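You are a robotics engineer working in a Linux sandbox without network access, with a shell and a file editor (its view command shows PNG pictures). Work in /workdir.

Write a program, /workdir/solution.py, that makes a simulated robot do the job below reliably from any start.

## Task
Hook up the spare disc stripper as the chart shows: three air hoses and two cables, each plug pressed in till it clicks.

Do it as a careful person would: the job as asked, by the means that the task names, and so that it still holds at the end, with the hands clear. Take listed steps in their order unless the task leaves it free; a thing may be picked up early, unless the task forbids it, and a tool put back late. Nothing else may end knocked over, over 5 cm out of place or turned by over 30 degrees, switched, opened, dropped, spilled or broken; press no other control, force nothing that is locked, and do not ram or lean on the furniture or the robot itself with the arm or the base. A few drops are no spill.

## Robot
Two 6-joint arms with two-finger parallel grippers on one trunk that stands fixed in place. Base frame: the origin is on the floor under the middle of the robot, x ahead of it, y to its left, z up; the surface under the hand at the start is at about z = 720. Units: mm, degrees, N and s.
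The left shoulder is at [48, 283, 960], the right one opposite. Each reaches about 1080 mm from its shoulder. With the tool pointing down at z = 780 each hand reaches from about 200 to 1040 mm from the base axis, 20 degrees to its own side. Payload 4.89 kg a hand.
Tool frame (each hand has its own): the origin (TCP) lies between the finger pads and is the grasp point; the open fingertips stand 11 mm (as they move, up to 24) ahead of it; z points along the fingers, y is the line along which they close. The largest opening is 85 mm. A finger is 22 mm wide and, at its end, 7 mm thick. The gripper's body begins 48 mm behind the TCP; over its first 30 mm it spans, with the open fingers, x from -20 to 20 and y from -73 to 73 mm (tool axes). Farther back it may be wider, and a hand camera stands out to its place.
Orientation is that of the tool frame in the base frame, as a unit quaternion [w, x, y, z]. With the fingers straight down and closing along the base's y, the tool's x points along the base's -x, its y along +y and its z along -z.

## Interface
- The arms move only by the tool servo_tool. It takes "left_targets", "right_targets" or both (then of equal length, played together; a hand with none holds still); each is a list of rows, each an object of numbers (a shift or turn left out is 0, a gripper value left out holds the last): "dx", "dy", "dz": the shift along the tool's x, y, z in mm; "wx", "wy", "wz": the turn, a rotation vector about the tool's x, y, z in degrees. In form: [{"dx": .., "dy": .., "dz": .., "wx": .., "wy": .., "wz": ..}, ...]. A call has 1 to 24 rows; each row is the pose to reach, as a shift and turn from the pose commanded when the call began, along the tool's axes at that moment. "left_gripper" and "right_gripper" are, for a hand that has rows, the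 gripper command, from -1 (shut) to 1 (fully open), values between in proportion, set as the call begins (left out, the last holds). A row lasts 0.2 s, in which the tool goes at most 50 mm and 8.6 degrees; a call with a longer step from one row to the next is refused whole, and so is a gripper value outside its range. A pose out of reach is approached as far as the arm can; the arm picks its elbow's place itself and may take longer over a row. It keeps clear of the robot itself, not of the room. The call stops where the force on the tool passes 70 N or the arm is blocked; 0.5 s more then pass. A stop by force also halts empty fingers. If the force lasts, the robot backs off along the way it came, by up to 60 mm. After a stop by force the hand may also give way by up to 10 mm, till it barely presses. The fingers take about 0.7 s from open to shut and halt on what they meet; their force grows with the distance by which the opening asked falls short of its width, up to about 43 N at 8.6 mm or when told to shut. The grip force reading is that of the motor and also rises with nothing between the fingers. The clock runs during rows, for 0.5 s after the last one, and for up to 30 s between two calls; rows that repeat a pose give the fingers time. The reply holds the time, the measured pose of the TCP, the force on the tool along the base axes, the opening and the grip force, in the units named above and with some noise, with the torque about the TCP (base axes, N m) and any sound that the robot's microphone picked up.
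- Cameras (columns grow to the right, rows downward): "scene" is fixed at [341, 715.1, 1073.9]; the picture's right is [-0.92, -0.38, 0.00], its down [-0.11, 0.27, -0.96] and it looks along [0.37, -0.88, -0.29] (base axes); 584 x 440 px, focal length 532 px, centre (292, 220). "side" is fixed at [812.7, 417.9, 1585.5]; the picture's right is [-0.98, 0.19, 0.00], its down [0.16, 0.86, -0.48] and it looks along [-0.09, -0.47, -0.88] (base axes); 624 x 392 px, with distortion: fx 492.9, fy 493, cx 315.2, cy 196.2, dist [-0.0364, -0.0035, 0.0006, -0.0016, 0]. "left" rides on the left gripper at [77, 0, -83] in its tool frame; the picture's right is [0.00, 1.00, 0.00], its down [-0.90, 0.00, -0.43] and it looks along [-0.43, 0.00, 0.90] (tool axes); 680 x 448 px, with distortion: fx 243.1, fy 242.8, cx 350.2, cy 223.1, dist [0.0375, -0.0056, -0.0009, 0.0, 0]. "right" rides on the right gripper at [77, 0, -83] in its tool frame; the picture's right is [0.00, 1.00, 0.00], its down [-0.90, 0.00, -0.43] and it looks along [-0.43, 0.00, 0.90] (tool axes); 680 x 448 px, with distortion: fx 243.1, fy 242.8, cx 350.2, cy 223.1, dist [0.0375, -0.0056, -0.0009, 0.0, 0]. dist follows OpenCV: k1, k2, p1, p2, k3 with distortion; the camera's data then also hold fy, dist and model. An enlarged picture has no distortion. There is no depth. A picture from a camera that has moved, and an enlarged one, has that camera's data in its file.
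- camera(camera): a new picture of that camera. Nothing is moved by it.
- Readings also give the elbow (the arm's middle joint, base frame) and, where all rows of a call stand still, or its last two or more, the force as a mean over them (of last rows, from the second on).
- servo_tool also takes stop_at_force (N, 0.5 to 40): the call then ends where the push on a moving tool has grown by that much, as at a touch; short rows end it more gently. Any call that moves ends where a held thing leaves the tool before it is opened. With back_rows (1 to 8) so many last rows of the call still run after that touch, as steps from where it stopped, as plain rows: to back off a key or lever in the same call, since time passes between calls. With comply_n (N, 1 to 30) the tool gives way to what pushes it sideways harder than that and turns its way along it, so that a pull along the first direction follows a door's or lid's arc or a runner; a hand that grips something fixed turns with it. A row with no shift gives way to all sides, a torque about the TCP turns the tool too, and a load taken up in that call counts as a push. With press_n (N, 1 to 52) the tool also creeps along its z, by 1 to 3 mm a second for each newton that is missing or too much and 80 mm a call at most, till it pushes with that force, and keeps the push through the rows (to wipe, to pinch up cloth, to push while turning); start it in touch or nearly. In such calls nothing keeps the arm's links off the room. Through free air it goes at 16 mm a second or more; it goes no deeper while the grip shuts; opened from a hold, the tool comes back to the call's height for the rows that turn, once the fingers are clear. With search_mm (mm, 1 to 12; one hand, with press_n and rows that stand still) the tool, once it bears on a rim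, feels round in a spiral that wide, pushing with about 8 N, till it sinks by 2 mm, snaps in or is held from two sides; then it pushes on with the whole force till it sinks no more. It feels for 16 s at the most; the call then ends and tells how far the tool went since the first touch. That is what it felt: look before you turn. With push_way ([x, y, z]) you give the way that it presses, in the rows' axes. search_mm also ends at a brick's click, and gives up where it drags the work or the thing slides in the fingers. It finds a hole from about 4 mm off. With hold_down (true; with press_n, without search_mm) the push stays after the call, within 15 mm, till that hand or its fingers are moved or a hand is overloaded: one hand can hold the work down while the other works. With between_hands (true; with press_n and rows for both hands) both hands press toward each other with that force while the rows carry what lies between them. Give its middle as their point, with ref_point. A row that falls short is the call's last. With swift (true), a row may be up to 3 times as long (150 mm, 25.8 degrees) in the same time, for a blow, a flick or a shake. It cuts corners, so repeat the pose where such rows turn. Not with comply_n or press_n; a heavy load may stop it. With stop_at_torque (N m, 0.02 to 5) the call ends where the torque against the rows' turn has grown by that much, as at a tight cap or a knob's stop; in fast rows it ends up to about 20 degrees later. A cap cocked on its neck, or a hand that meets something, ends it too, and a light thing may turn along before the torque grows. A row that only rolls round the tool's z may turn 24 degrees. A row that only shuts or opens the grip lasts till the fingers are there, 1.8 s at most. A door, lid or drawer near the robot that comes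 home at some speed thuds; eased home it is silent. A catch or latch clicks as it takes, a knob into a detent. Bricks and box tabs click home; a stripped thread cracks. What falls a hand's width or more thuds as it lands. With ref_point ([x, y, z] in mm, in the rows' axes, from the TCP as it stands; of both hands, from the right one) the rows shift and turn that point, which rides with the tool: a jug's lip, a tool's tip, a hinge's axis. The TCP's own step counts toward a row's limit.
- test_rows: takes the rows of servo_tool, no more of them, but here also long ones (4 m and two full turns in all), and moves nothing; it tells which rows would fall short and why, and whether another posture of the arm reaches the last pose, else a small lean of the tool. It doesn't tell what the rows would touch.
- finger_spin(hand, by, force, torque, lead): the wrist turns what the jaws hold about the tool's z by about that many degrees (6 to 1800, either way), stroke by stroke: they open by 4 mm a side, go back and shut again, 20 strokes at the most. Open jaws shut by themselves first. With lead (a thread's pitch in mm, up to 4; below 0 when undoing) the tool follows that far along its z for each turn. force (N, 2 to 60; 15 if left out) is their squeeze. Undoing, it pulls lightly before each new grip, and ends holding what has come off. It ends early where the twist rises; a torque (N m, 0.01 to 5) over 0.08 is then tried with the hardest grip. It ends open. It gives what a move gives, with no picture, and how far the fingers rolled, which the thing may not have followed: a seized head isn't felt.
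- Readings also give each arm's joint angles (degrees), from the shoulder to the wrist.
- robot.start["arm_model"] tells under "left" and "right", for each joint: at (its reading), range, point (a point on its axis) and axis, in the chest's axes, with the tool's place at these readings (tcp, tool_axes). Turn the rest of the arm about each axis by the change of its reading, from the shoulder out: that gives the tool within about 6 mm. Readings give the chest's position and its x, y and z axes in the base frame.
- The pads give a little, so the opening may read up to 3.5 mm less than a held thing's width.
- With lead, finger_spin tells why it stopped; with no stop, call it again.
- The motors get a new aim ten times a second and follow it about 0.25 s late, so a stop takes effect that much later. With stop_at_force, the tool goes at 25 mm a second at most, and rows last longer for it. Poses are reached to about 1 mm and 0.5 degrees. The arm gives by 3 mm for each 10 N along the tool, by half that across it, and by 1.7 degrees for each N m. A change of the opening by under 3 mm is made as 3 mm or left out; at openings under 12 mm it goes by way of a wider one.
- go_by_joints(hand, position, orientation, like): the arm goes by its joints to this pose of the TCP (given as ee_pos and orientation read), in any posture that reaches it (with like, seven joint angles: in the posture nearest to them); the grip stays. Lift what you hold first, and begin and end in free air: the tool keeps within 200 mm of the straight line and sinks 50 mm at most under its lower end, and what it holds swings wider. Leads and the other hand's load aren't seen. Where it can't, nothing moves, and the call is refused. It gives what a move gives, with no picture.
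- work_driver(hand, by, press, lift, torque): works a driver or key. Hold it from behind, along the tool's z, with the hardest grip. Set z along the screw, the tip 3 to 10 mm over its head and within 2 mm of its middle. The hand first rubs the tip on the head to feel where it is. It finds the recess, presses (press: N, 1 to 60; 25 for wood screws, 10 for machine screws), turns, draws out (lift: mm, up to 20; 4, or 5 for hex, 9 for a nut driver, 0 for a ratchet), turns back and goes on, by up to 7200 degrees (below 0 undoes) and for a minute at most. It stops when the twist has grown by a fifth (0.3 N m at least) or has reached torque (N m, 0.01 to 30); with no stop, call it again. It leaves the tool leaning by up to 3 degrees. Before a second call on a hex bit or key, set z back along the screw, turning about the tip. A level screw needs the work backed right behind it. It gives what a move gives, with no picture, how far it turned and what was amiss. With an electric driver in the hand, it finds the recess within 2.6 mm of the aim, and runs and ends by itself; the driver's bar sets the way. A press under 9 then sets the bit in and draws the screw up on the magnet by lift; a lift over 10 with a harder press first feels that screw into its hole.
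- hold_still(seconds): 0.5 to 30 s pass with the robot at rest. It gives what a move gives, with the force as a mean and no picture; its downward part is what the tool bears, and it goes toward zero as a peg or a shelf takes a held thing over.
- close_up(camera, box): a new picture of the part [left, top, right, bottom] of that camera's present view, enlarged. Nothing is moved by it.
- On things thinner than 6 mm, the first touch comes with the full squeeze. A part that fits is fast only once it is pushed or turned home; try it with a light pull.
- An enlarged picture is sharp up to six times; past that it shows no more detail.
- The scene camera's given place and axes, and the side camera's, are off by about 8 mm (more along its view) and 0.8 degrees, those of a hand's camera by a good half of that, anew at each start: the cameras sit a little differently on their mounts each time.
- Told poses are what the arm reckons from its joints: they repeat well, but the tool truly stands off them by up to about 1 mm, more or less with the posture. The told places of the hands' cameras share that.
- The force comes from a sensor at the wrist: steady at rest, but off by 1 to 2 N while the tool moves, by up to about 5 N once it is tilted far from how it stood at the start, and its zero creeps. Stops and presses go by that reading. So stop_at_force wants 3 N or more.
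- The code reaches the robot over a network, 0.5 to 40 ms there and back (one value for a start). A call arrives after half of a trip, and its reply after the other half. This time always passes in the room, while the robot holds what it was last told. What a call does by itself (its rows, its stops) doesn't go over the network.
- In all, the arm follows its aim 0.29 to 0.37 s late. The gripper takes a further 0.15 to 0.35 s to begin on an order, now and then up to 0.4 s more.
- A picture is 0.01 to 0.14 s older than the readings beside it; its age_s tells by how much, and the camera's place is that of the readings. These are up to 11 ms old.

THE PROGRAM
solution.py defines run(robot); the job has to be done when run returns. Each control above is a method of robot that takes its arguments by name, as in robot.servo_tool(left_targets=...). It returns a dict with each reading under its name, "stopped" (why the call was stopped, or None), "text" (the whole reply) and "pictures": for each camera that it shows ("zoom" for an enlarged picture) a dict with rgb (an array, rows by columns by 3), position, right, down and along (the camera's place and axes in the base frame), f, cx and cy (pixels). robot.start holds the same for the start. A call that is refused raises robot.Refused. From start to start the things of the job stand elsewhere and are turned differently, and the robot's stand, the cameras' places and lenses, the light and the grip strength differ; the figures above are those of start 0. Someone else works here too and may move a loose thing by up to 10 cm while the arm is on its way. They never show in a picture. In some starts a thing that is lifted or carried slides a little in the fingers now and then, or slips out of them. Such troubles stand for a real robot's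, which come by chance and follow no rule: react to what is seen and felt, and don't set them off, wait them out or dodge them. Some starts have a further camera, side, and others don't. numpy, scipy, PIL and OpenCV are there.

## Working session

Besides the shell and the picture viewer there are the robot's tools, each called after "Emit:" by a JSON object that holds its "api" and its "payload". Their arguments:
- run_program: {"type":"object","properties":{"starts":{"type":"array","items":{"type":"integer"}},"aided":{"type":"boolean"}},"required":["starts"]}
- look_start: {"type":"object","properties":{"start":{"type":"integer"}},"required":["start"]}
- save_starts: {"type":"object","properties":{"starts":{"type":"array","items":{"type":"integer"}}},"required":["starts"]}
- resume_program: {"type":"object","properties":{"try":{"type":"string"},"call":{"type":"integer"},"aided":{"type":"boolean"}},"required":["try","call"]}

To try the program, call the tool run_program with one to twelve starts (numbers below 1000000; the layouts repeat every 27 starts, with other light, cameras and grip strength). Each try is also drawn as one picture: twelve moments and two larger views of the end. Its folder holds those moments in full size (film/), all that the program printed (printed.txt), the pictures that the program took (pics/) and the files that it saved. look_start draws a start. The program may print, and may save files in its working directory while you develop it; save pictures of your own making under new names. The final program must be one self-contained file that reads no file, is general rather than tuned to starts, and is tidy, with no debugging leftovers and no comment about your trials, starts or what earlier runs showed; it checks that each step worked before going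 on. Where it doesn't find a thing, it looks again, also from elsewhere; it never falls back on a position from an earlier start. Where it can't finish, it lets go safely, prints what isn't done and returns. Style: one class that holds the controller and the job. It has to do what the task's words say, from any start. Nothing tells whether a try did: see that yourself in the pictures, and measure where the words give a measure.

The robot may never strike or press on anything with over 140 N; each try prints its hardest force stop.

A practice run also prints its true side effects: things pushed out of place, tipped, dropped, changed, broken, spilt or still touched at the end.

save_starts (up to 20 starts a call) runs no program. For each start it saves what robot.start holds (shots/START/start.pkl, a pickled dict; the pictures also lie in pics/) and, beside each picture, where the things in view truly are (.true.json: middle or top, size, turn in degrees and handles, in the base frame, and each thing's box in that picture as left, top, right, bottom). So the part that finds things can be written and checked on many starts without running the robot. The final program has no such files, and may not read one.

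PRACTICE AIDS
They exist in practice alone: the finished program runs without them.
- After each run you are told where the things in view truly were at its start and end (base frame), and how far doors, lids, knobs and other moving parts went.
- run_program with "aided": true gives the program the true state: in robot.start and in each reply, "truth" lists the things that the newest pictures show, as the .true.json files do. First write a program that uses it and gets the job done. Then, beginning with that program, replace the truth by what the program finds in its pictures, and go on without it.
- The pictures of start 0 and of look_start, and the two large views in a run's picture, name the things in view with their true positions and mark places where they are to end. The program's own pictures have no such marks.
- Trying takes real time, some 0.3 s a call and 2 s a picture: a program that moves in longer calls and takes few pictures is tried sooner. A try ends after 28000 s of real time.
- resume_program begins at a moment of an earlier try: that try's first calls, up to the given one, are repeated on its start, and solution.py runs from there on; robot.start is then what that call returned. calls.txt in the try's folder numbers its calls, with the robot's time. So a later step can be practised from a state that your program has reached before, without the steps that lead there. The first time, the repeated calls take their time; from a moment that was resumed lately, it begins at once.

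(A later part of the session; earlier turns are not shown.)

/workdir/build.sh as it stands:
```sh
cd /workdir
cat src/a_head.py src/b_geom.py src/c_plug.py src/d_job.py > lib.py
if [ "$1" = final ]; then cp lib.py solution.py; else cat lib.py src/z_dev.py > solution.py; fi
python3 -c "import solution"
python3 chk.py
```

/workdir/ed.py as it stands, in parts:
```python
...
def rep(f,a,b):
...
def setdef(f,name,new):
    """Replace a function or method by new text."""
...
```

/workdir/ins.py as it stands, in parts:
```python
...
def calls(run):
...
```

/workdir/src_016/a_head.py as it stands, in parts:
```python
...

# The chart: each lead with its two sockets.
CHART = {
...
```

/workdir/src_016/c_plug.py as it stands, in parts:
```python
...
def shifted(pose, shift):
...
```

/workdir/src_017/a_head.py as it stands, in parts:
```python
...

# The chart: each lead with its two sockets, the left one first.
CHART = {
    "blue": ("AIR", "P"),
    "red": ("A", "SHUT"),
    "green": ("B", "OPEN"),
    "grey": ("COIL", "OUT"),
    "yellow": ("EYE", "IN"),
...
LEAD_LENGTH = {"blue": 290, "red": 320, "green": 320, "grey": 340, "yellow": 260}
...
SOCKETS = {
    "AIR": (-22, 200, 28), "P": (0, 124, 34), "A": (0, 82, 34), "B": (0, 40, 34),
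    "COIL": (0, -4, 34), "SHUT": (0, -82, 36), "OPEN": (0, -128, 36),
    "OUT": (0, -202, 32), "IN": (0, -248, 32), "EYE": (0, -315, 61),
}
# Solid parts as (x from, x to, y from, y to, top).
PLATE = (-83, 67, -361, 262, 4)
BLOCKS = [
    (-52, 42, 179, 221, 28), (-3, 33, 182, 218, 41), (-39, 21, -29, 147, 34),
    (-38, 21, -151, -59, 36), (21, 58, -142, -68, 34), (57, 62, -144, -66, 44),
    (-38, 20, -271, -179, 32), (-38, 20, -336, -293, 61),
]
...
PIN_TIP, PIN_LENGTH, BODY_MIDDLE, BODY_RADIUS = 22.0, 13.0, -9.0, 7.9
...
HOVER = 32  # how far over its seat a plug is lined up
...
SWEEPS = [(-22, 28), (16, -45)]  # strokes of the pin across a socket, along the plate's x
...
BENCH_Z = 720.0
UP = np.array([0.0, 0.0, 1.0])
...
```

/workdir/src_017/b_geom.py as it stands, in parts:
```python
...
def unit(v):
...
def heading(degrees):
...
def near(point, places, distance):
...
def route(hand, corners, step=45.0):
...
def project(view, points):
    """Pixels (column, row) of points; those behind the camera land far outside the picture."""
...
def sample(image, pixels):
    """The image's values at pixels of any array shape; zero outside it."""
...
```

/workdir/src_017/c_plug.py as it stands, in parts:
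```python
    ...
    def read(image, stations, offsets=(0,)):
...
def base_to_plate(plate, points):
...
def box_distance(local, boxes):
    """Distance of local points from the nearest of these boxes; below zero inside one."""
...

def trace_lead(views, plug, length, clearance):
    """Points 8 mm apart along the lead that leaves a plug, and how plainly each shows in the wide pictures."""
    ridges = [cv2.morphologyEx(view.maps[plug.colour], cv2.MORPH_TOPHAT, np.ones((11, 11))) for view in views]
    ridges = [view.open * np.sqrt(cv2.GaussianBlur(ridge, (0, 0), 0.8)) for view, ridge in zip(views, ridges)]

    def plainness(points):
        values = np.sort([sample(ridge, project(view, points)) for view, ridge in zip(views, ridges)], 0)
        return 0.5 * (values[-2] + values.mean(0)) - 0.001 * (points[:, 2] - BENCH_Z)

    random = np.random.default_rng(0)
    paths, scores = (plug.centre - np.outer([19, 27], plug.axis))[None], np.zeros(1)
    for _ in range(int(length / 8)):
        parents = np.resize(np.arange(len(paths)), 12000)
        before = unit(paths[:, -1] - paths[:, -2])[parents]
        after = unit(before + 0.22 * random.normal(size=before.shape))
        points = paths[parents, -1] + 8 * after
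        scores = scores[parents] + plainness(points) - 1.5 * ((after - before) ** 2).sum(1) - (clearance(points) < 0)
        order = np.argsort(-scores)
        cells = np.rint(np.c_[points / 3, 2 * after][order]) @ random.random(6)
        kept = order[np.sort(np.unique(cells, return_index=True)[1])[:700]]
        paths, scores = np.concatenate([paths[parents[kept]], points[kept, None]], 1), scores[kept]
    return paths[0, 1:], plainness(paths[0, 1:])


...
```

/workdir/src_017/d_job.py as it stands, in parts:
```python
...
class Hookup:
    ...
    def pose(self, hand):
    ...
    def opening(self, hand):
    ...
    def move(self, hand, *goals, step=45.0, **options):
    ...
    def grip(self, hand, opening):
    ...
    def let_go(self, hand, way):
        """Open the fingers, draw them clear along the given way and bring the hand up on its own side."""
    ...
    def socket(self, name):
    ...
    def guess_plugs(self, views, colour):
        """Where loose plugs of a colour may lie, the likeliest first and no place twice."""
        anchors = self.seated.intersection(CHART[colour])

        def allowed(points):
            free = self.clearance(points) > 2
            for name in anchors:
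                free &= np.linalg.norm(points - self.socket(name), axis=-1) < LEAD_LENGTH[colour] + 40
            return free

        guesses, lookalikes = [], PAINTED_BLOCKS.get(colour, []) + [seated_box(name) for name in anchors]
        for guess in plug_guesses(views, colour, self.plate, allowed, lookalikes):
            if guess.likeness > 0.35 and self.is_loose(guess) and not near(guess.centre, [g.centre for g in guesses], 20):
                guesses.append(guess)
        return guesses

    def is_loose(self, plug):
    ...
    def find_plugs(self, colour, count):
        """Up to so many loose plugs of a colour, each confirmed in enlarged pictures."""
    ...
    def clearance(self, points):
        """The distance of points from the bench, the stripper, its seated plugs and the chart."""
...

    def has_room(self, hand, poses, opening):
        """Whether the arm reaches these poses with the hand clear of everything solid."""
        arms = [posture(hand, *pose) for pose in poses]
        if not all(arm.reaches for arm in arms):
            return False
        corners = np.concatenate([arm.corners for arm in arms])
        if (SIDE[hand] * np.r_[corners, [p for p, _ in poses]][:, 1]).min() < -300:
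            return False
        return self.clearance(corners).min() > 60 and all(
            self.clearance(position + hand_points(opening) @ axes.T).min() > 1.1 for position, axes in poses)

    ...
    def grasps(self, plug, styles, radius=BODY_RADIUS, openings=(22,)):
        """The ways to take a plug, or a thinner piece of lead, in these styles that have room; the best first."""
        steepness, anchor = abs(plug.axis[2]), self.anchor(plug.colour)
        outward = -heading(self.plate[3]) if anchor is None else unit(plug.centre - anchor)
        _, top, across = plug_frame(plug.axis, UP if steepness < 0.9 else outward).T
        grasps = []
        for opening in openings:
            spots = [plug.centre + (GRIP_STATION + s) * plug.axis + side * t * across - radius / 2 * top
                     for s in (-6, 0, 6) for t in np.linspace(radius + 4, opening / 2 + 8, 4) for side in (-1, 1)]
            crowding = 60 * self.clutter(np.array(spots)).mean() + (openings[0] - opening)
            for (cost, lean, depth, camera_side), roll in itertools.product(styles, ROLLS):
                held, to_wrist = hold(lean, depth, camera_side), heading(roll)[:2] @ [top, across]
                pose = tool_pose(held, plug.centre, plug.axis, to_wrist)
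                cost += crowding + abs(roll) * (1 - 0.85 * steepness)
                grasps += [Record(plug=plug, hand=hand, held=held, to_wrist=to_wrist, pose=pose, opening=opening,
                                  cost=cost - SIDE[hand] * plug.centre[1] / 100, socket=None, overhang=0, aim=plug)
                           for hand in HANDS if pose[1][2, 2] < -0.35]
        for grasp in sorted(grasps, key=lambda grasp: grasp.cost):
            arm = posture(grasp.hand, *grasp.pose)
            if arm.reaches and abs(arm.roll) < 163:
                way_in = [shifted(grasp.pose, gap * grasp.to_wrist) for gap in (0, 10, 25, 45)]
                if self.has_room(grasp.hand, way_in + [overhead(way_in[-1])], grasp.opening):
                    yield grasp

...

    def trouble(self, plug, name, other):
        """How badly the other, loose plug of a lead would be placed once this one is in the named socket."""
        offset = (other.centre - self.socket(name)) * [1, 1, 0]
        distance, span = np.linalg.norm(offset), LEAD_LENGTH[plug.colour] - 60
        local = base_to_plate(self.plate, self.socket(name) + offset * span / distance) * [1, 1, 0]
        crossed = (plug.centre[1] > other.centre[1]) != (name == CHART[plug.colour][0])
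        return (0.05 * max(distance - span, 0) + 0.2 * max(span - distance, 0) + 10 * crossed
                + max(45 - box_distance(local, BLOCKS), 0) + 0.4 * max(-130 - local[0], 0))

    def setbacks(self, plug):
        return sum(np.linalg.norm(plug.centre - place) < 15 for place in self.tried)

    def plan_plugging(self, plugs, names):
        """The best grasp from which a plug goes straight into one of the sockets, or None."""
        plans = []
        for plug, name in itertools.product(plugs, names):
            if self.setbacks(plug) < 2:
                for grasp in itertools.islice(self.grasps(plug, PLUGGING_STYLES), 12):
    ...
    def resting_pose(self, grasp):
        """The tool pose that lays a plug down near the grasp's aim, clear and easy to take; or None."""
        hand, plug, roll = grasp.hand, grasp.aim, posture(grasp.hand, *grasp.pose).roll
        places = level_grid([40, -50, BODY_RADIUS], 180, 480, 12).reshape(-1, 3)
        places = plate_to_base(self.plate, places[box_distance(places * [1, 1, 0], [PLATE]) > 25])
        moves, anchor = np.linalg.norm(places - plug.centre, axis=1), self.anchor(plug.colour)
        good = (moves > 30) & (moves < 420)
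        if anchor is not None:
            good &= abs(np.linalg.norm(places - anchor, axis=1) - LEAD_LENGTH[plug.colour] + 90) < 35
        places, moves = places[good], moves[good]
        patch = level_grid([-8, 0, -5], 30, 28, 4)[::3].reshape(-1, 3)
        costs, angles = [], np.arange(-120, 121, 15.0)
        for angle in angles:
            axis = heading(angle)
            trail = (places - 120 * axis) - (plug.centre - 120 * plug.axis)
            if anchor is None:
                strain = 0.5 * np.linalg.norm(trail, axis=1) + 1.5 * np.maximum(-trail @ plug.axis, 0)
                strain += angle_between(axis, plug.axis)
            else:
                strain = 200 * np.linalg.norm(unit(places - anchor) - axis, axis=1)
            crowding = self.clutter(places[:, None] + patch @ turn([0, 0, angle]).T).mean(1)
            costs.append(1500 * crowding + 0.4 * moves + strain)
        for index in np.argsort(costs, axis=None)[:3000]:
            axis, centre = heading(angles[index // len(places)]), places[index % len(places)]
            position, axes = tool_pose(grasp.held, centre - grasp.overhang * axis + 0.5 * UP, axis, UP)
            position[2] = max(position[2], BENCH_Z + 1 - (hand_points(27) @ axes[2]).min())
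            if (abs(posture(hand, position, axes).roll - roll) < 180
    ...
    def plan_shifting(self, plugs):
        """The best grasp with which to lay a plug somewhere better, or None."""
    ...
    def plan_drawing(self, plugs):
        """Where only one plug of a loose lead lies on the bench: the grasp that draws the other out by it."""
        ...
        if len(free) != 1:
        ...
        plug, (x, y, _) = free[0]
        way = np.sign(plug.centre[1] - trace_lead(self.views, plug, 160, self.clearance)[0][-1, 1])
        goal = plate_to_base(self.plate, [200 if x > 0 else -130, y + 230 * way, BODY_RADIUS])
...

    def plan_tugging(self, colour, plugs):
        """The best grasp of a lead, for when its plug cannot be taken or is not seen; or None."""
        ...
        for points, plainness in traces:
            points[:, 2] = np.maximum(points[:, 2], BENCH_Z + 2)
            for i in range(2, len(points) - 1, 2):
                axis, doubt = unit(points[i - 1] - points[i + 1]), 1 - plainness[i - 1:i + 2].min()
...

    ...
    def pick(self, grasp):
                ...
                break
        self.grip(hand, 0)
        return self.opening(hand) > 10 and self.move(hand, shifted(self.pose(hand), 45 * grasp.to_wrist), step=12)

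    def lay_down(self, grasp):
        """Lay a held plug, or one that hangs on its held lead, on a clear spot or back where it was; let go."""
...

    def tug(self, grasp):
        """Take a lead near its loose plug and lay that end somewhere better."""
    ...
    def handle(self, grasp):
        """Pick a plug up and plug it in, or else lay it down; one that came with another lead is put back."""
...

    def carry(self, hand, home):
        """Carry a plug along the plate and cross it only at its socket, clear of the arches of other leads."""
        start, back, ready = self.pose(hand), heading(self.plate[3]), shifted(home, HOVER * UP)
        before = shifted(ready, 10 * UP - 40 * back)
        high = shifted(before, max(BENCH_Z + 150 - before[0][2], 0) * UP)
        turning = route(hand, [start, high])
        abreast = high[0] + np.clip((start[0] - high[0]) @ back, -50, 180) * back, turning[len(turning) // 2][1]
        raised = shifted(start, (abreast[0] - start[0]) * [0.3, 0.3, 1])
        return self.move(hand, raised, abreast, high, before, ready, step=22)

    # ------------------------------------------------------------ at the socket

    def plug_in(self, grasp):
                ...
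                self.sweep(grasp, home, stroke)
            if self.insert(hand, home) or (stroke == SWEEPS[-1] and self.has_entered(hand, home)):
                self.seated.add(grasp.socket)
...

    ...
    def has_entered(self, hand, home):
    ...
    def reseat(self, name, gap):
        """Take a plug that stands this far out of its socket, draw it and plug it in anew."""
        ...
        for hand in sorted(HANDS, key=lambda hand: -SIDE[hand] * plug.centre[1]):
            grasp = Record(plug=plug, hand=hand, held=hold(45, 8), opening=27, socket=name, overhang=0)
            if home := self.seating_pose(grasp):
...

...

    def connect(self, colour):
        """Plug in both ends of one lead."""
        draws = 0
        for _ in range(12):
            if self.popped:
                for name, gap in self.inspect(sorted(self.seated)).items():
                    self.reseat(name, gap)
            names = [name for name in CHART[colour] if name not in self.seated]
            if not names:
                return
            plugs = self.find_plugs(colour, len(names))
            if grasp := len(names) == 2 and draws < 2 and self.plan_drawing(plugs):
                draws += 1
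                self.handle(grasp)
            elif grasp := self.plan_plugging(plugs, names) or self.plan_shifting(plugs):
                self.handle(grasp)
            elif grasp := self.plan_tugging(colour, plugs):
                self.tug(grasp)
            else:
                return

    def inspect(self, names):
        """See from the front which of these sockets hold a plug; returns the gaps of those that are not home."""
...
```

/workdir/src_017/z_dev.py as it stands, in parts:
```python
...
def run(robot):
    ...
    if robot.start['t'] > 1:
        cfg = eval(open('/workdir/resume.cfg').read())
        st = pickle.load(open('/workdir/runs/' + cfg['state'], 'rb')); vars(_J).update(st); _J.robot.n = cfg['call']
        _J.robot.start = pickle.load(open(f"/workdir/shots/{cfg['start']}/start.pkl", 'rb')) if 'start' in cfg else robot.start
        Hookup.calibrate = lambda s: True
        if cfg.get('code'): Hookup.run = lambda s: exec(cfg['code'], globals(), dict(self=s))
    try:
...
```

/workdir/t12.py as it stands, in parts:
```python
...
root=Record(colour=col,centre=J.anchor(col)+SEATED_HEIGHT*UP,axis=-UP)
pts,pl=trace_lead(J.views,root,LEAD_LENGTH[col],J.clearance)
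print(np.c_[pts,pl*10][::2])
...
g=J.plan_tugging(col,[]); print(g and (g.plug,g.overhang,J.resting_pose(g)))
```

```bash
cd /workdir && cat ed.py && cat > e1.py <<'E'
from ed import *
setdef('c_plug.py','trace_lead','''def trace_lead(views, plug, length, solid):
    """Points 8 mm apart along the lead that leaves a plug, and how plainly each shows in the wide pictures."""
    ridges = [cv2.morphologyEx(view.maps[plug.colour], cv2.MORPH_TOPHAT, np.ones((13, 13))) for view in views]
    ridges = [np.dstack([view.open * np.sqrt(cv2.GaussianBlur(ridge, (0, 0), 0.8)), view.open])
              for view, ridge in zip(views, ridges)]

    def plainness(points):
        values, seen = np.array([sample(ridge, project(view, points)) for view, ridge in zip(views, ridges)]).T
        return (0.3 * np.sort(values)[:, -2] + 0.7 * values.sum(1) / (seen.sum(1) + 0.5)
                - 0.0015 * abs(points[:, 2] - BENCH_Z))

    random = np.random.default_rng(0)
    paths, scores = (plug.centre - np.outer([19, 27], plug.axis))[None], np.zeros(1)
    for _ in range(int(length / 8)):
        parents = np.resize(np.arange(len(paths)), 20000)
        before = unit(paths[:, -1] - paths[:, -2])[parents]
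        after = unit(before + random.choice([0.2, 0.45], (len(before), 1)) * random.normal(size=before.shape))
        points, bends = paths[parents, -1] + 8 * after, np.linalg.norm(after - before, axis=1)
        fresh = np.linalg.norm(paths[parents, :-1] - points[:, None], axis=2).min(1) > 12
        scores = (scores[parents] + fresh * plainness(points) - bends * np.minimum(1.5 * bends, 0.7)
                  - (solid(points) | (bends > 0.8)))
        order = np.argsort(-scores)
        cells = np.rint(np.c_[points / 5, 2 * after][order]) @ random.random(6)
        kept = order[np.sort(np.unique(cells, return_index=True)[1])[:2000]]
        paths, scores = np.concatenate([paths[parents[kept]], points[kept, None]], 1), scores[kept]
    return paths[0, 1:], plainness(paths[0, 1:])
''')
rep('a_head.py',"each lead with its two sockets, the left one first.","each lead with its two sockets.")
rep('a_head.py',"# Solid parts as","TOWARD_MATE = {a: np.sign(SOCKETS[b][1] - SOCKETS[a][1]) for pair in CHART.values() for a, b in (pair, pair[::-1])}\n# Solid parts as")
rep('d_job.py','''    def has_room(self''','''    def solid(self, points):
        """Where no lead can be; well in front of the plate one may hang down over the bench's edge."""
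        return (self.clearance(points) < 0) & (base_to_plate(self.plate, points)[..., 0] > PLATE[0] - 80)

    def has_room(self''')
s=open('src/d_job.py').read().replace(", self.clearance)",", self.solid)"); open('src/d_job.py','w').write(s)
rep('d_job.py','''            points[:, 2] = np.maximum(points[:, 2], BENCH_Z + 2)
''','''            plainness[points[:, 2] < BENCH_Z - 3] = 0
            points[:, 2] = np.maximum(points[:, 2], BENCH_Z + 2)
''')
setdef('d_job.py','trouble','''    def trouble(self, plug, name, other):
        """How badly the other, loose plug of a lead would be placed once this one is in the named socket."""
        offset = (other.centre - self.socket(name)) * [1, 1, 0]
        distance, span = np.linalg.norm(offset), LEAD_LENGTH[plug.colour] - 60
        local = base_to_plate(self.plate, self.socket(name) + offset * span / distance) * [1, 1, 0]
        overtaken = (plug.centre - other.centre)[1] * offset[1] > 0
        coiled = local[0] > 0 and offset[1] * TOWARD_MATE[name] < 0.3 * distance
        return ((0.05 if local[0] > 0 else 0.2) * max(distance - span, 0) + 0.2 * max(span - distance, 0)
                + max(45 - box_distance(local, BLOCKS), 0) + 0.4 * max(-130 - local[0], 0)
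                + 10 * overtaken + 40 * coiled)

    def would_coil(self, grasp):
        """Whether a lead's second plug comes from the far side of its first, which twists the lead into a coil."""
        plug = grasp.plug
        return (self.anchor(plug.colour) is not None and plug.centre[0] > self.plate[0]
                and plug.axis[1] * TOWARD_MATE[grasp.socket] > 0)
''')
rep('d_job.py','''                strain = 200 * np.linalg.norm(unit(places - anchor) - axis, axis=1)
''','''                strain = 200 * np.linalg.norm(unit(places - anchor) - axis, axis=1) + 400 * (angle * mate_side <= 0)
''')
rep('d_job.py','''        places, moves = places[good], moves[good]
''','''        places, moves = places[good], moves[good]
        mate_side = sum(TOWARD_MATE[name] for name in self.seated.intersection(CHART[plug.colour]))
''')
rep('d_job.py',"crowding = 60 * self.clutter","crowding = 150 * self.clutter")
setdef('d_job.py','lay_down','''    def slackened(self, grasp, pose):
        """A pose drawn in toward the lead's seated plug, so far that the lead does not pull on it."""
        anchor = self.anchor(grasp.plug.colour)
        if anchor is None:
            return pose
        offset = pose[0] + pose[1] @ grasp.held.centre - (anchor + 40 * UP)
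        reach = np.sqrt(max((LEAD_LENGTH[grasp.plug.colour] - grasp.overhang) ** 2 - offset[2] ** 2, 0))
        return shifted(pose, min(reach - np.hypot(*offset[:2]), 0) * unit(offset * [1, 1, 0]))

    def lay_down(self, grasp):
        """Lay a held plug, or one that hangs on its held lead, on a clear spot or back where it was; let go."""
        hand, start = grasp.hand, self.pose(grasp.hand)
        if self.opening(hand) > 1.2:
            rest = self.resting_pose(grasp) or grasp.pose
            touchdown = shifted(rest, 0.4 * grasp.overhang * rest[1] @ grasp.held.axis)
            line = base_to_plate(self.plate, np.linspace(start[0], rest[0], 30)) * [1, 1, 0]
            height = BENCH_Z + min((130 if box_distance(line, BLOCKS).min() < 25 else 65) + 0.9 * grasp.overhang, 175)
            raised = [self.slackened(grasp, (np.r_[(0.85 * a[0] + 0.15 * b[0])[:2], max(height, a[0][2])], a[1]))
                      for a, b in ((start, rest), (touchdown, start))]
            if self.move(hand, *raised, shifted(rest, 12 * UP), step=18):
                self.move(hand, rest, step=4, stop_at_force=5)
        self.let_go(hand, UP)
''')
setdef('d_job.py','carry','''    def carry(self, hand, home):
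        """Stand a plug up over its socket; from behind, cross the plate only there, clear of other leads' arches."""
        start, back, ready = self.pose(hand), heading(self.plate[3]), shifted(home, HOVER * UP)
        before = shifted(ready, 10 * UP - 40 * back)
        behind = np.clip((start[0] - before[0]) @ back, 0, 180)
        high = shifted(before, max(BENCH_Z + (150 if behind else 115) - before[0][2], 0) * UP)
        turning = route(hand, [start, high])
        abreast = (high[0] + behind * back, turning[len(turning) // 2][1]) if behind else high
        raised = shifted(start, (abreast[0] - start[0]) * [0.3, 0.3, 1])
        return self.move(hand, raised, abreast, high, before, ready, step=22)
''')
rep('d_job.py','''(stroke == SWEEPS[-1] and self.has_entered(hand, home))''','''(stroke == SWEEPS[-1] and (self.pose(hand)[0] - home[0])[2] < 1)''')
rep('d_job.py',"socket=name, overhang=0)","socket=name, overhang=0, aim=plug)")
setdef('d_job.py','connect','''    def connect(self, colour):
        """Plug in both ends of one lead."""
        for attempt in range(14):
            if self.popped:
                for name, gap in self.inspect(sorted(self.seated)).items():
                    self.reseat(name, gap)
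            names = [name for name in CHART[colour] if name not in self.seated]
            if not names:
                return
            plugs = self.find_plugs(colour, len(names))
            grasp = self.plan_plugging(plugs, names)
            if attempt < 2 and len(names) == 2:
                grasp = self.plan_drawing(plugs) or grasp
            if not grasp or (attempt < 5 and self.would_coil(grasp)):
                grasp = self.plan_shifting(plugs) or grasp
            if grasp:
                self.handle(grasp)
            elif grasp := self.plan_tugging(colour, plugs):
                self.tug(grasp)
            else:
                return
''')
rep('d_job.py','''        self.grip(hand, 0)
        return self.opening(hand) > 10 and''','''        if (self.pose(hand)[0] - grasp.pose[0]) @ grasp.to_wrist > BODY_RADIUS:
            self.tried.append(grasp.plug.centre)
            return False
        self.grip(hand, 0)
        return self.opening(hand) > 10 and''')
rep('d_job.py','''            if guess.likeness > 0.35 and self.is_loose(guess) and not near(guess.centre, [g.centre for g in guesses], 20):
''','''            known = [other.centre for other in guesses]
            if guess.likeness > 0.35 and self.is_loose(guess) and not near(guess.centre, known, 20):
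''')
E
python3 e1.py && sh build.sh && sed -i 's/J.clearance/J.solid/' t12.py && python3 t12.py 017_start23 111 blue 10 | tail -14; python3 t12.py 017_start22 70 blue 10 | tail -14; sed -i 's/^    s=int.*J.plate=d\[.plate.\]/&/' t7.py; python3 t7.py | grep -v "^[0-9]" | cut -c1-70 | sort | awk '{print}' | column -c 200
```

```text
import re
def rep(f,a,b):
    s=open('/workdir/src/'+f).read(); assert s.count(a)==1,(s.count(a),a); open('/workdir/src/'+f,'w').write(s.replace(a,b))
def setdef(f,name,new):
    """Replace a function or method by new text."""
    s=open('/workdir/src/'+f).read()
    m=re.search(r'^( *)def %s\('%name,s,re.M); ind=m.group(1)
    e=re.compile(r'\n\n+(?=%s\S)'%(' {0,%d}'%len(ind))+r'|\Z').search(s,m.end())
    open('/workdir/src/'+f,'w').write(s[:m.start()]+new.strip('\n')+s[e.start():] if new else s[:m.start()]+s[e.end():])
1410 lines
 [600.4 144.1 756.9   7.4]
 [586.7 136.1 754.8   7.4]
 [573.  128.7 751.3   7.6]
 [559.4 121.1 747.9   6.8]
 [546.6 112.5 744.2   8. ]
 [532.8 105.4 740.6   8.1]
 [519.7  98.4 734.9   7.9]
 [509.9  91.9 724.5   5.6]
 [499.6  90.8 712.5   8.6]
 [494.2  89.9 697.5   8. ]
 [492.4  86.8 682.    8.4]]
(namespace(colour='blue', centre=array([522.6, 101.2, 737.2]), axis=array([-0.9, -0.4, -0.3])), 95, (array([585.5, 100.1, 744.5]), array([[-0.3, -1. , -0. ],
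       [-1. ,  0.3, -0. ],
       [ 0. ,  0. , -1. ]])))
 [577.9 204.5 747.    7.2]
 [563.6 199.3 742.4   6.7]
 [548.6 194.2 740.    7.4]
 [533.7 190.7 735.9   7.7]
 [519.4 190.6 728.8   7.8]
 [506.9 191.2 718.9   8.2]
 [498.1 191.6 705.7   7.9]
 [492.5 193.1 691.3   7.6]
 [490.2 192.7 675.5   8.3]
 [487.9 192.2 659.6   8. ]
 [487.  188.7 644.1   8.1]]
(namespace(colour='blue', centre=array([522.7, 189.4, 732.7]), axis=array([-1. , -0.1, -0.3])), 127, (array([569.8, 186.7, 744.5]), array([[ 0., -1.,  0.],
       [-1., -0., -0.],
       [ 0.,  0., -1.]])))bash: column: command not found
```

```bash
cd /workdir && ls runs/017_start2[123]/state_* | sort -V | tr '\n' ' ' | sed 's/runs.017_//g'; cat > src/z_patch.py <<'E'
E
rm src/z_patch.py
python3 - <<'E'
from ed import *
rep('z_dev.py',"cfg = eval(open('/workdir/resume.cfg').read())","cfg = eval(open('/workdir/resume.cfg').read())\n        if isinstance(cfg, list):\n            _t = lambda c: float(open('/workdir/runs/' + c['state'].split('/')[0] + '/calls.txt').read().split('\\n')[c['call'] - 1].split()[1])\n            cfg = min(cfg, key=lambda c: abs(_t(c) - robot.start['t']))")
E
sh build.sh
```

```text
start21/state_60.pkl start21/state_99.pkl start21/state_139.pkl start21/state_165.pkl start21/state_185.pkl start21/state_214.pkl start21/state_232.pkl start21/state_258.pkl start21/state_286.pkl start21/state_311.pkl start21/state_332.pkl start21/state_360.pkl start21/state_411.pkl start21/state_469.pkl start21/state_527.pkl start21/state_585.pkl start21/state_643.pkl start22/state_45.pkl start22/state_84.pkl start22/state_109.pkl start22/state_137.pkl start22/state_162.pkl start22/state_190.pkl start22/state_209.pkl start22/state_235.pkl start22/state_263.pkl start22/state_299.pkl start22/state_327.pkl start22/state_353.pkl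 start23/state_45.pkl start23/state_84.pkl start23/state_139.pkl start23/state_158.pkl start23/state_176.pkl start23/state_205.pkl start23/state_221.pkl start23/state_248.pkl start23/state_267.pkl start23/state_293.pkl start23/state_323.pkl start23/state_349.pkl start23/state_376.pkl start23/state_402.pkl 1410 lines
```

```bash
cd /workdir && cat > resume.cfg <<'E'
[dict(state='017_start23/state_45.pkl', call=45, start=23, code="self.connect('blue')"),
dict(state='017_start23/state_84.pkl', call=84, start=23, code="self.connect('blue')"),
dict(state='017_start22/state_45.pkl', call=45, start=22, code="self.connect('blue')"),
dict(state='017_start21/state_360.pkl', call=360, start=21),
dict(state='017_start21/state_411.pkl', call=411, start=21),
dict(state='017_start18/state_155.pkl', call=155, start=18, code="self.connect('green')"),
]
E
ls runs/017_start18/state_1*
```

```text
runs/017_start18/state_102.pkl
runs/017_start18/state_128.pkl
runs/017_start18/state_155.pkl
runs/017_start18/state_170.pkl
runs/017_start18/state_185.pkl
```

Emit:
{"api": "resume_program", "payload": {"try": "017_start23", "call": 45, "aided": true}}

```text
start 23: the program ran to its end; ended at 206 s after 104 calls; force stops 0; side effects: none; picture: runs/022_start23/film.png
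truly, at the start (base frame, mm): blue hose middle [581.0, -21.0, 723.0]; blue hose plug middle [564.0, 149.0, 728.0], turned 5.0 degrees; blue hose plug middle [596.0, -190.0, 728.0], turned -174.0 degrees; red hose middle [786.0, -64.0, 723.0]; red hose plug middle [789.0, 121.0, 728.0], turned 179.0 degrees; red hose plug middle [783.0, -249.0, 728.0], turned -2.0 degrees; green hose middle [830.0, -133.0, 723.0]; green hose plug middle [819.0, 52.0, 728.0], turned -176.0 degrees; green hose plug middle [840.0, -318.0, 728.0], turned -176.0 degrees; grey cable middle [875.0, -43.0, 723.0]; grey cable plug middle [862.0, 151.0, 728.0], turned -175.0 degrees; grey cable plug middle [887.0, -238.0, 728.0], turned -171.0 degrees; yellow cable middle [923.0, 94.0, 723.0]; yellow cable plug middle [924.0, 249.0, 728.0], turned -178.0 degrees; yellow cable plug middle [923.0, -61.0, 728.0], turned -9.0 degrees
truly, at the end (base frame, mm): blue hose middle [659.0, 138.0, 770.0]; blue hose plug middle [676.0, 200.0, 757.0], turned 1.0 degrees; blue hose plug middle [698.0, 124.0, 763.0], turned 107.0 degrees; red hose middle [786.0, -64.0, 723.0]; red hose plug middle [789.0, 121.0, 728.0], turned 179.0 degrees; red hose plug middle [783.0, -249.0, 728.0], turned -2.0 degrees; green hose middle [830.0, -133.0, 723.0]; green hose plug middle [819.0, 52.0, 728.0], turned -176.0 degrees; green hose plug middle [840.0, -318.0, 728.0], turned -176.0 degrees; grey cable middle [875.0, -43.0, 723.0]; grey cable plug middle [862.0, 151.0, 728.0], turned -175.0 degrees; grey cable plug middle [887.0, -238.0, 728.0], turned -171.0 degrees; yellow cable middle [923.0, 94.0, 723.0]; yellow cable plug middle [924.0, 249.0, 728.0], turned -178.0 degrees; yellow cable plug middle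 [923.0, -61.0, 728.0], turned -9.0 degrees; hook-up chart middle [1081.0, -38.0, 853.0], turned -89.0 degrees
```

Emit:
{"api": "resume_program", "payload": {"try": "017_start23", "call": 84, "aided": true}}

```text
start 23: the program ran to its end; ended at 200 s after 63 calls; force stops 0; side effects: none; picture: runs/023_start23/film.png
truly, at the start (base frame, mm): blue hose middle [581.0, -21.0, 723.0]; blue hose plug middle [564.0, 149.0, 728.0], turned 5.0 degrees; blue hose plug middle [596.0, -190.0, 728.0], turned -174.0 degrees; red hose middle [786.0, -64.0, 723.0]; red hose plug middle [789.0, 121.0, 728.0], turned 179.0 degrees; red hose plug middle [783.0, -249.0, 728.0], turned -2.0 degrees; green hose middle [830.0, -133.0, 723.0]; green hose plug middle [819.0, 52.0, 728.0], turned -176.0 degrees; green hose plug middle [840.0, -318.0, 728.0], turned -176.0 degrees; grey cable middle [875.0, -43.0, 723.0]; grey cable plug middle [862.0, 151.0, 728.0], turned -175.0 degrees; grey cable plug middle [887.0, -238.0, 728.0], turned -171.0 degrees; yellow cable middle [923.0, 94.0, 723.0]; yellow cable plug middle [924.0, 249.0, 728.0], turned -178.0 degrees; yellow cable plug middle [923.0, -61.0, 728.0], turned -9.0 degrees
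truly, at the end (base frame, mm): blue hose middle [693.0, 142.0, 783.0]; blue hose plug middle [676.0, 200.0, 757.0], turned 1.0 degrees; blue hose plug middle [698.0, 124.0, 763.0], turned 131.0 degrees; red hose middle [786.0, -64.0, 723.0]; red hose plug middle [789.0, 121.0, 728.0], turned 179.0 degrees; red hose plug middle [783.0, -249.0, 728.0], turned -2.0 degrees; green hose middle [830.0, -133.0, 723.0]; green hose plug middle [819.0, 52.0, 728.0], turned -176.0 degrees; green hose plug middle [840.0, -318.0, 728.0], turned -176.0 degrees; grey cable middle [875.0, -43.0, 723.0]; grey cable plug middle [862.0, 151.0, 728.0], turned -175.0 degrees; grey cable plug middle [887.0, -238.0, 728.0], turned -171.0 degrees; yellow cable middle [923.0, 94.0, 723.0]; yellow cable plug middle [924.0, 249.0, 728.0], turned -178.0 degrees; yellow cable plug middle [923.0, -61.0, 728.0], turned -9.0 degrees; hook-up chart middle [1081.0, -38.0, 853.0], turned -89.0 degrees
```

Emit:
{"api": "resume_program", "payload": {"try": "017_start21", "call": 360, "aided": true}}

```text
start 21: the program ran to its end; ended at 926 s after 191 calls; force stops 0; side effects: none; picture: runs/024_start21/film.png
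truly, at the start (base frame, mm): blue hose middle [567.0, -44.0, 723.0]; blue hose plug middle [576.0, 126.0, 728.0], turned -3.0 degrees; blue hose plug middle [557.0, -213.0, 728.0], turned 177.0 degrees; red hose middle [798.0, -19.0, 724.0]; red hose plug middle [806.0, 165.0, 728.0], turned 175.0 degrees; red hose plug middle [796.0, -203.0, 728.0], turned -2.0 degrees; green hose middle [828.0, 50.0, 723.0]; green hose plug middle [843.0, 232.0, 728.0], turned 176.0 degrees; green hose plug middle [777.0, -119.0, 728.0], turned -18.0 degrees; grey cable middle [875.0, 24.0, 723.0]; grey cable plug middle [885.0, 219.0, 728.0], turned 179.0 degrees; grey cable plug middle [865.0, -171.0, 728.0], turned -178.0 degrees; yellow cable middle [930.0, 8.0, 723.0]; yellow cable plug middle [931.0, 163.0, 728.0], turned -178.0 degrees; yellow cable plug middle [930.0, -147.0, 728.0], turned -9.0 degrees
truly, at the end (base frame, mm): blue hose middle [718.0, 186.0, 775.0]; blue hose plug middle [676.0, 250.0, 757.0], turned 1.0 degrees; blue hose plug middle [698.0, 174.0, 763.0], turned 166.0 degrees; red hose middle [738.0, 45.0, 777.0]; red hose plug middle [698.0, 132.0, 763.0], turned -15.0 degrees; red hose plug middle [698.0, -32.0, 765.0], turned -164.0 degrees; green hose middle [734.0, 3.0, 792.0]; green hose plug middle [698.0, 90.0, 763.0], turned 2.0 degrees; green hose plug middle [698.0, -78.0, 765.0], turned 131.0 degrees; grey cable middle [714.0, -63.0, 855.0]; grey cable plug middle [698.0, 46.0, 763.0], turned -1.0 degrees; grey cable plug middle [698.0, -152.0, 761.0], turned 164.0 degrees; yellow cable middle [691.0, -267.0, 816.0]; yellow cable plug middle [698.0, -265.0, 790.0], turned -17.0 degrees; yellow cable plug middle [698.0, -198.0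, 761.0], turned -173.0 degrees
All ten plugs are home.
```

Emit:
{"api": "resume_program", "payload": {"try": "017_start21", "call": 411, "aided": true}}

```text
start 21: the program ran to its end; ended at 786 s after 56 calls; force stops 0; side effects: sr yellow a is still touched; picture: runs/025_start21/film.png
truly, at the start (base frame, mm): blue hose middle [567.0, -44.0, 723.0]; blue hose plug middle [576.0, 126.0, 728.0], turned -3.0 degrees; blue hose plug middle [557.0, -213.0, 728.0], turned 177.0 degrees; red hose middle [798.0, -19.0, 724.0]; red hose plug middle [806.0, 165.0, 728.0], turned 175.0 degrees; red hose plug middle [796.0, -203.0, 728.0], turned -2.0 degrees; green hose middle [828.0, 50.0, 723.0]; green hose plug middle [843.0, 232.0, 728.0], turned 176.0 degrees; green hose plug middle [777.0, -119.0, 728.0], turned -18.0 degrees; grey cable middle [875.0, 24.0, 723.0]; grey cable plug middle [885.0, 219.0, 728.0], turned 179.0 degrees; grey cable plug middle [865.0, -171.0, 728.0], turned -178.0 degrees; yellow cable middle [930.0, 8.0, 723.0]; yellow cable plug middle [931.0, 163.0, 728.0], turned -178.0 degrees; yellow cable plug middle [930.0, -147.0, 728.0], turned -9.0 degrees
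truly, at the end (base frame, mm): blue hose middle [718.0, 186.0, 775.0]; blue hose plug middle [676.0, 250.0, 757.0], turned 1.0 degrees; blue hose plug middle [698.0, 174.0, 763.0], turned 166.0 degrees; red hose middle [740.0, 45.0, 779.0]; red hose plug middle [698.0, 132.0, 763.0], turned -15.0 degrees; red hose plug middle [698.0, -32.0, 765.0], turned -164.0 degrees; green hose middle [736.0, 3.0, 794.0]; green hose plug middle [698.0, 90.0, 763.0], turned 2.0 degrees; green hose plug middle [697.0, -78.0, 765.0], turned 131.0 degrees; grey cable middle [714.0, -63.0, 855.0]; grey cable plug middle [698.0, 46.0, 763.0], turned -1.0 degrees; grey cable plug middle [698.0, -152.0, 761.0], turned 164.0 degrees; yellow cable middle [694.0, -267.0, 838.0]; yellow cable plug middle [696.0, -265.0, 822.0], turned 12.0 degrees; yellow cable plug middle [698.0, -198.0, 761.0], turned -173.0 degrees
CRASH                   ~~~^^^^^^^^^
  File "solution.py", line 1091, in resting_pose
    crowding = self.clutter(places[:, None] + patch @ turn([0, 0, angle]).T).mean(1)
               ^^^^^^^^^^^^^^^^^^^^^^^^^^^^^^^^^^^^^^^^^^^^^^^^^^^^^^^^^^^^^^^^^^
AttributeError: 'int' object has no attribute 'mean'
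```

```bash
cd /workdir; python3 hic.py $(ls runs | tail -4) | cut -c1-150
```

```text
== 022_start23
[82 c74] find_plugs blue 1 [] TRUE [([676 200 757] 1 0) ([491 161 632] -142 4)] 
[82 c74] find_plugs blue 1 [] TRUE [([676 200 757] 1 0) ([491 161 632] -142 4)] 
[82 c74] plan_plugging None 
[82 c74] plan_shifting None 
[82 c74] plan_tugging left [522.2 158.4 725.5] h-180 e-31 -> None held [10.5 0. 20.8] lean 65 wrist [-0.52 -0 0.85] open 28 cost 56 
[89 c77] servo left {'stop_at_force': 9} [531.5 158.3 744.8] [0.6 -0.9 -0.1] open 27.5 row 14 (left hand)F; the []
[127 c111] find_plugs blue 1 [] TRUE [([676 200 757] 1 0) ([495 108 647] -118 9)] 
[127 c111] find_plugs blue 1 [] TRUE [([676 200 757] 1 0) ([495 108 647] -118 9)] 
[127 c111] plan_plugging None 
[127 c111] plan_shifting None 
[127 c111] plan_tugging left [523.6 117.1 736.4] h-153 e-24 -> None held [11.5 0. 12. ] lean 90 wrist [-0.36 -0.19 0.91] open 28 cost 51 
[206 c149] END ['A' 'B' 'COIL' 'EYE' 'IN' 'OPEN' 'OUT' 'SHUT'] real 134
== 023_start23
[125 c111] find_plugs blue 1 [] TRUE [([676 200 757] 1 0) ([492 92 652] -126 2)] 
[125 c111] find_plugs blue 1 [] TRUE [([676 200 757] 1 0) ([492 92 652] -126 2)] 
[125 c111] plan_plugging None 
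[125 c111] plan_shifting None 
[125 c111] plan_tugging left [518.6 104.6 736.3] h-160 e-18 -> None held [11.5 0. 12. ] lean 90 wrist [-0.29 -0.11 0.95] open 28 cost 48 
[200 c147] END ['A' 'B' 'COIL' 'EYE' 'IN' 'OPEN' 'OUT' 'SHUT'] real 81
== 024_start21
[602 c365] plan_shifting right [891.3 -68.8 729.9] h40 e-16 -> None held [11.1 0. 23.2] lean 75 wrist [0.22 0.18 0.96] open 22 cost 10 
[636 c384] plan_shifting left [840.4 -25.1 728.5] h72 e-15 -> None held [11.6 0. 17.5] lean 90 wrist [0.08 0.25 0.96] open 22 cost 8 
[670 c403] plan_shifting left [856.3 -40.4 729.3] h65 e-16 -> None held [11.6 0. 17.5] lean 90 wrist [0.12 0.25 0.96] open 22 cost 6 
[703 c422] plan_shifting left [819.7 -20.6 728.4] h82 e-17 -> None held [11.6 0. 17.5] lean 90 wrist [0.04 0.29 0.96] open 22 cost 7 
[736 c441] plan_shifting right [858.3 -41.5 728.1] h64 e-15 -> None held [11.1 0. 23.2] lean 75 wrist [0.11 0.23 0.97] open 22 cost 50 
[769 c460] find_plugs yellow 1 ['[858.2 -37.6 729.5] h63 e-15'] TRUE [([858 -37 730] -98 75) ([698 -198 761] -173 1)] 
[769 c460] plan_plugging None 
[769 c460] plan_shifting right [858.2 -37.6 729.5] h63 e-15 -> None held [11.1 0. 23.2] lean 75 wrist [0.12 0.24 0.96] open 22 cost 91 
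[802 c479] find_plugs yellow 1 ['[860.4 -42. 729.3] h62 e-16'] TRUE [([860 -42 730] -103 75) ([698 -198 761] -173 1)] 
[802 c479] plan_plugging None 
[802 c479] plan_shifting right [860.4 -42. 729.3] h62 e-16 -> None held [11.1 0. 23.2] lean 75 wrist [0.13 0.24 0.96] open 22 cost 129 
[836 c498] find_plugs yellow 1 ['[865.9 -48.4 729.7] h60 e-16'] TRUE [([866 -48 730] -106 75) ([698 -198 761] -173 1)] 
[836 c498] plan_plugging None 
[836 c498] plan_shifting None 
[840 c501] plan_tugging right [841.5 -87.1 742.1] h53 e-15 -> None held [11.5 0. 12. ] lean 90 wrist [0.09 0.26 0.96] open 28 cost 30 
[926 c551] END [] real 321
== 025_start21
[697 c417] measure_standing yellow [ 697.8 -265.3 780.9] 3.8 
[704 c425] measure_standing yellow [ 697.8 -265.3 780.9] 4.1 
[709 c428] measure_standing yellow [ 697.8 -265.3 780.9] 3.8 
[712 c429] inspect {'EYE': np.float64(3.793842868178677)} ['A' 'AIR' 'B' 'COIL' 'EYE' 'IN' 'OPEN' 'OUT' 'P' 'SHUT'] 
[736 c442] insert False off [ 0.3 -0.4 3.6] 
[748 c447] sweep (-22 28) 
[760 c454] insert False off [-0.3 -0.2 3.4] 
[771 c459] sweep (16 -45) 
[784 c466] insert False off [0.1 0.1 3.5] 
[786 c467] Traceback (most recent call last):
 File "solution.py" line 1497 in run
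 _J.run()
 ~~~~~~^^
 File "solution.py" line 1395 in run
 self.reseat(name gap)
 ~~~~~~~~~~~^^^^^^^^^^^
 File "solution.py" line 1449 in f
 t = time.process_time(); out = old(*a **k); s = show(out *a)
 ~~~^^^^^^^^^
 File "solution.py" line 1339 in reseat
 return self.plug_in(grasp)
 ~~~~~~~~~~~~^^^^^^^
 File "solution.py" line 1266 in plug_in
 self.lay_down(grasp)
 ~~~~~~~~~~~~~^^^^^^^
 File "solution.py" line 1449 in f
 t = time.process_time(); out = old(*a **k); s = show(out *a)
 ~~~^^^^^^^^^
 File "solution.py" line 1202 in lay_down
 rest = self.resting_pose(grasp) or grasp.pose
 ~~~~~~~~~~~~~~~~~^^^^^^^
 File "solution.py" line 1449 in f
 t = time.process_time(); out = old(*a **k); s = show(out *a)
 ~~~^^^^^^^^^
 File "solution.py" line 1091 in resting_pose
 crowding = self.clutter(places[: None] + patch @ turn([0 0 angle]).T).mean(1)
 ^^^^^^^^^^^^^^^^^^^^^^^^^^^^^^^^^^^^^^^^^^^^^^^^^^^^^^^^^^^^^^^^^^
AttributeError: 'int' object has no attribute 'mean'Traceback (most recent call last):
  File "/workdir/hic.py", line 22, in <module>
    if l[0]!='[': odd=True
       ~^^^
IndexError: string index out of range
```

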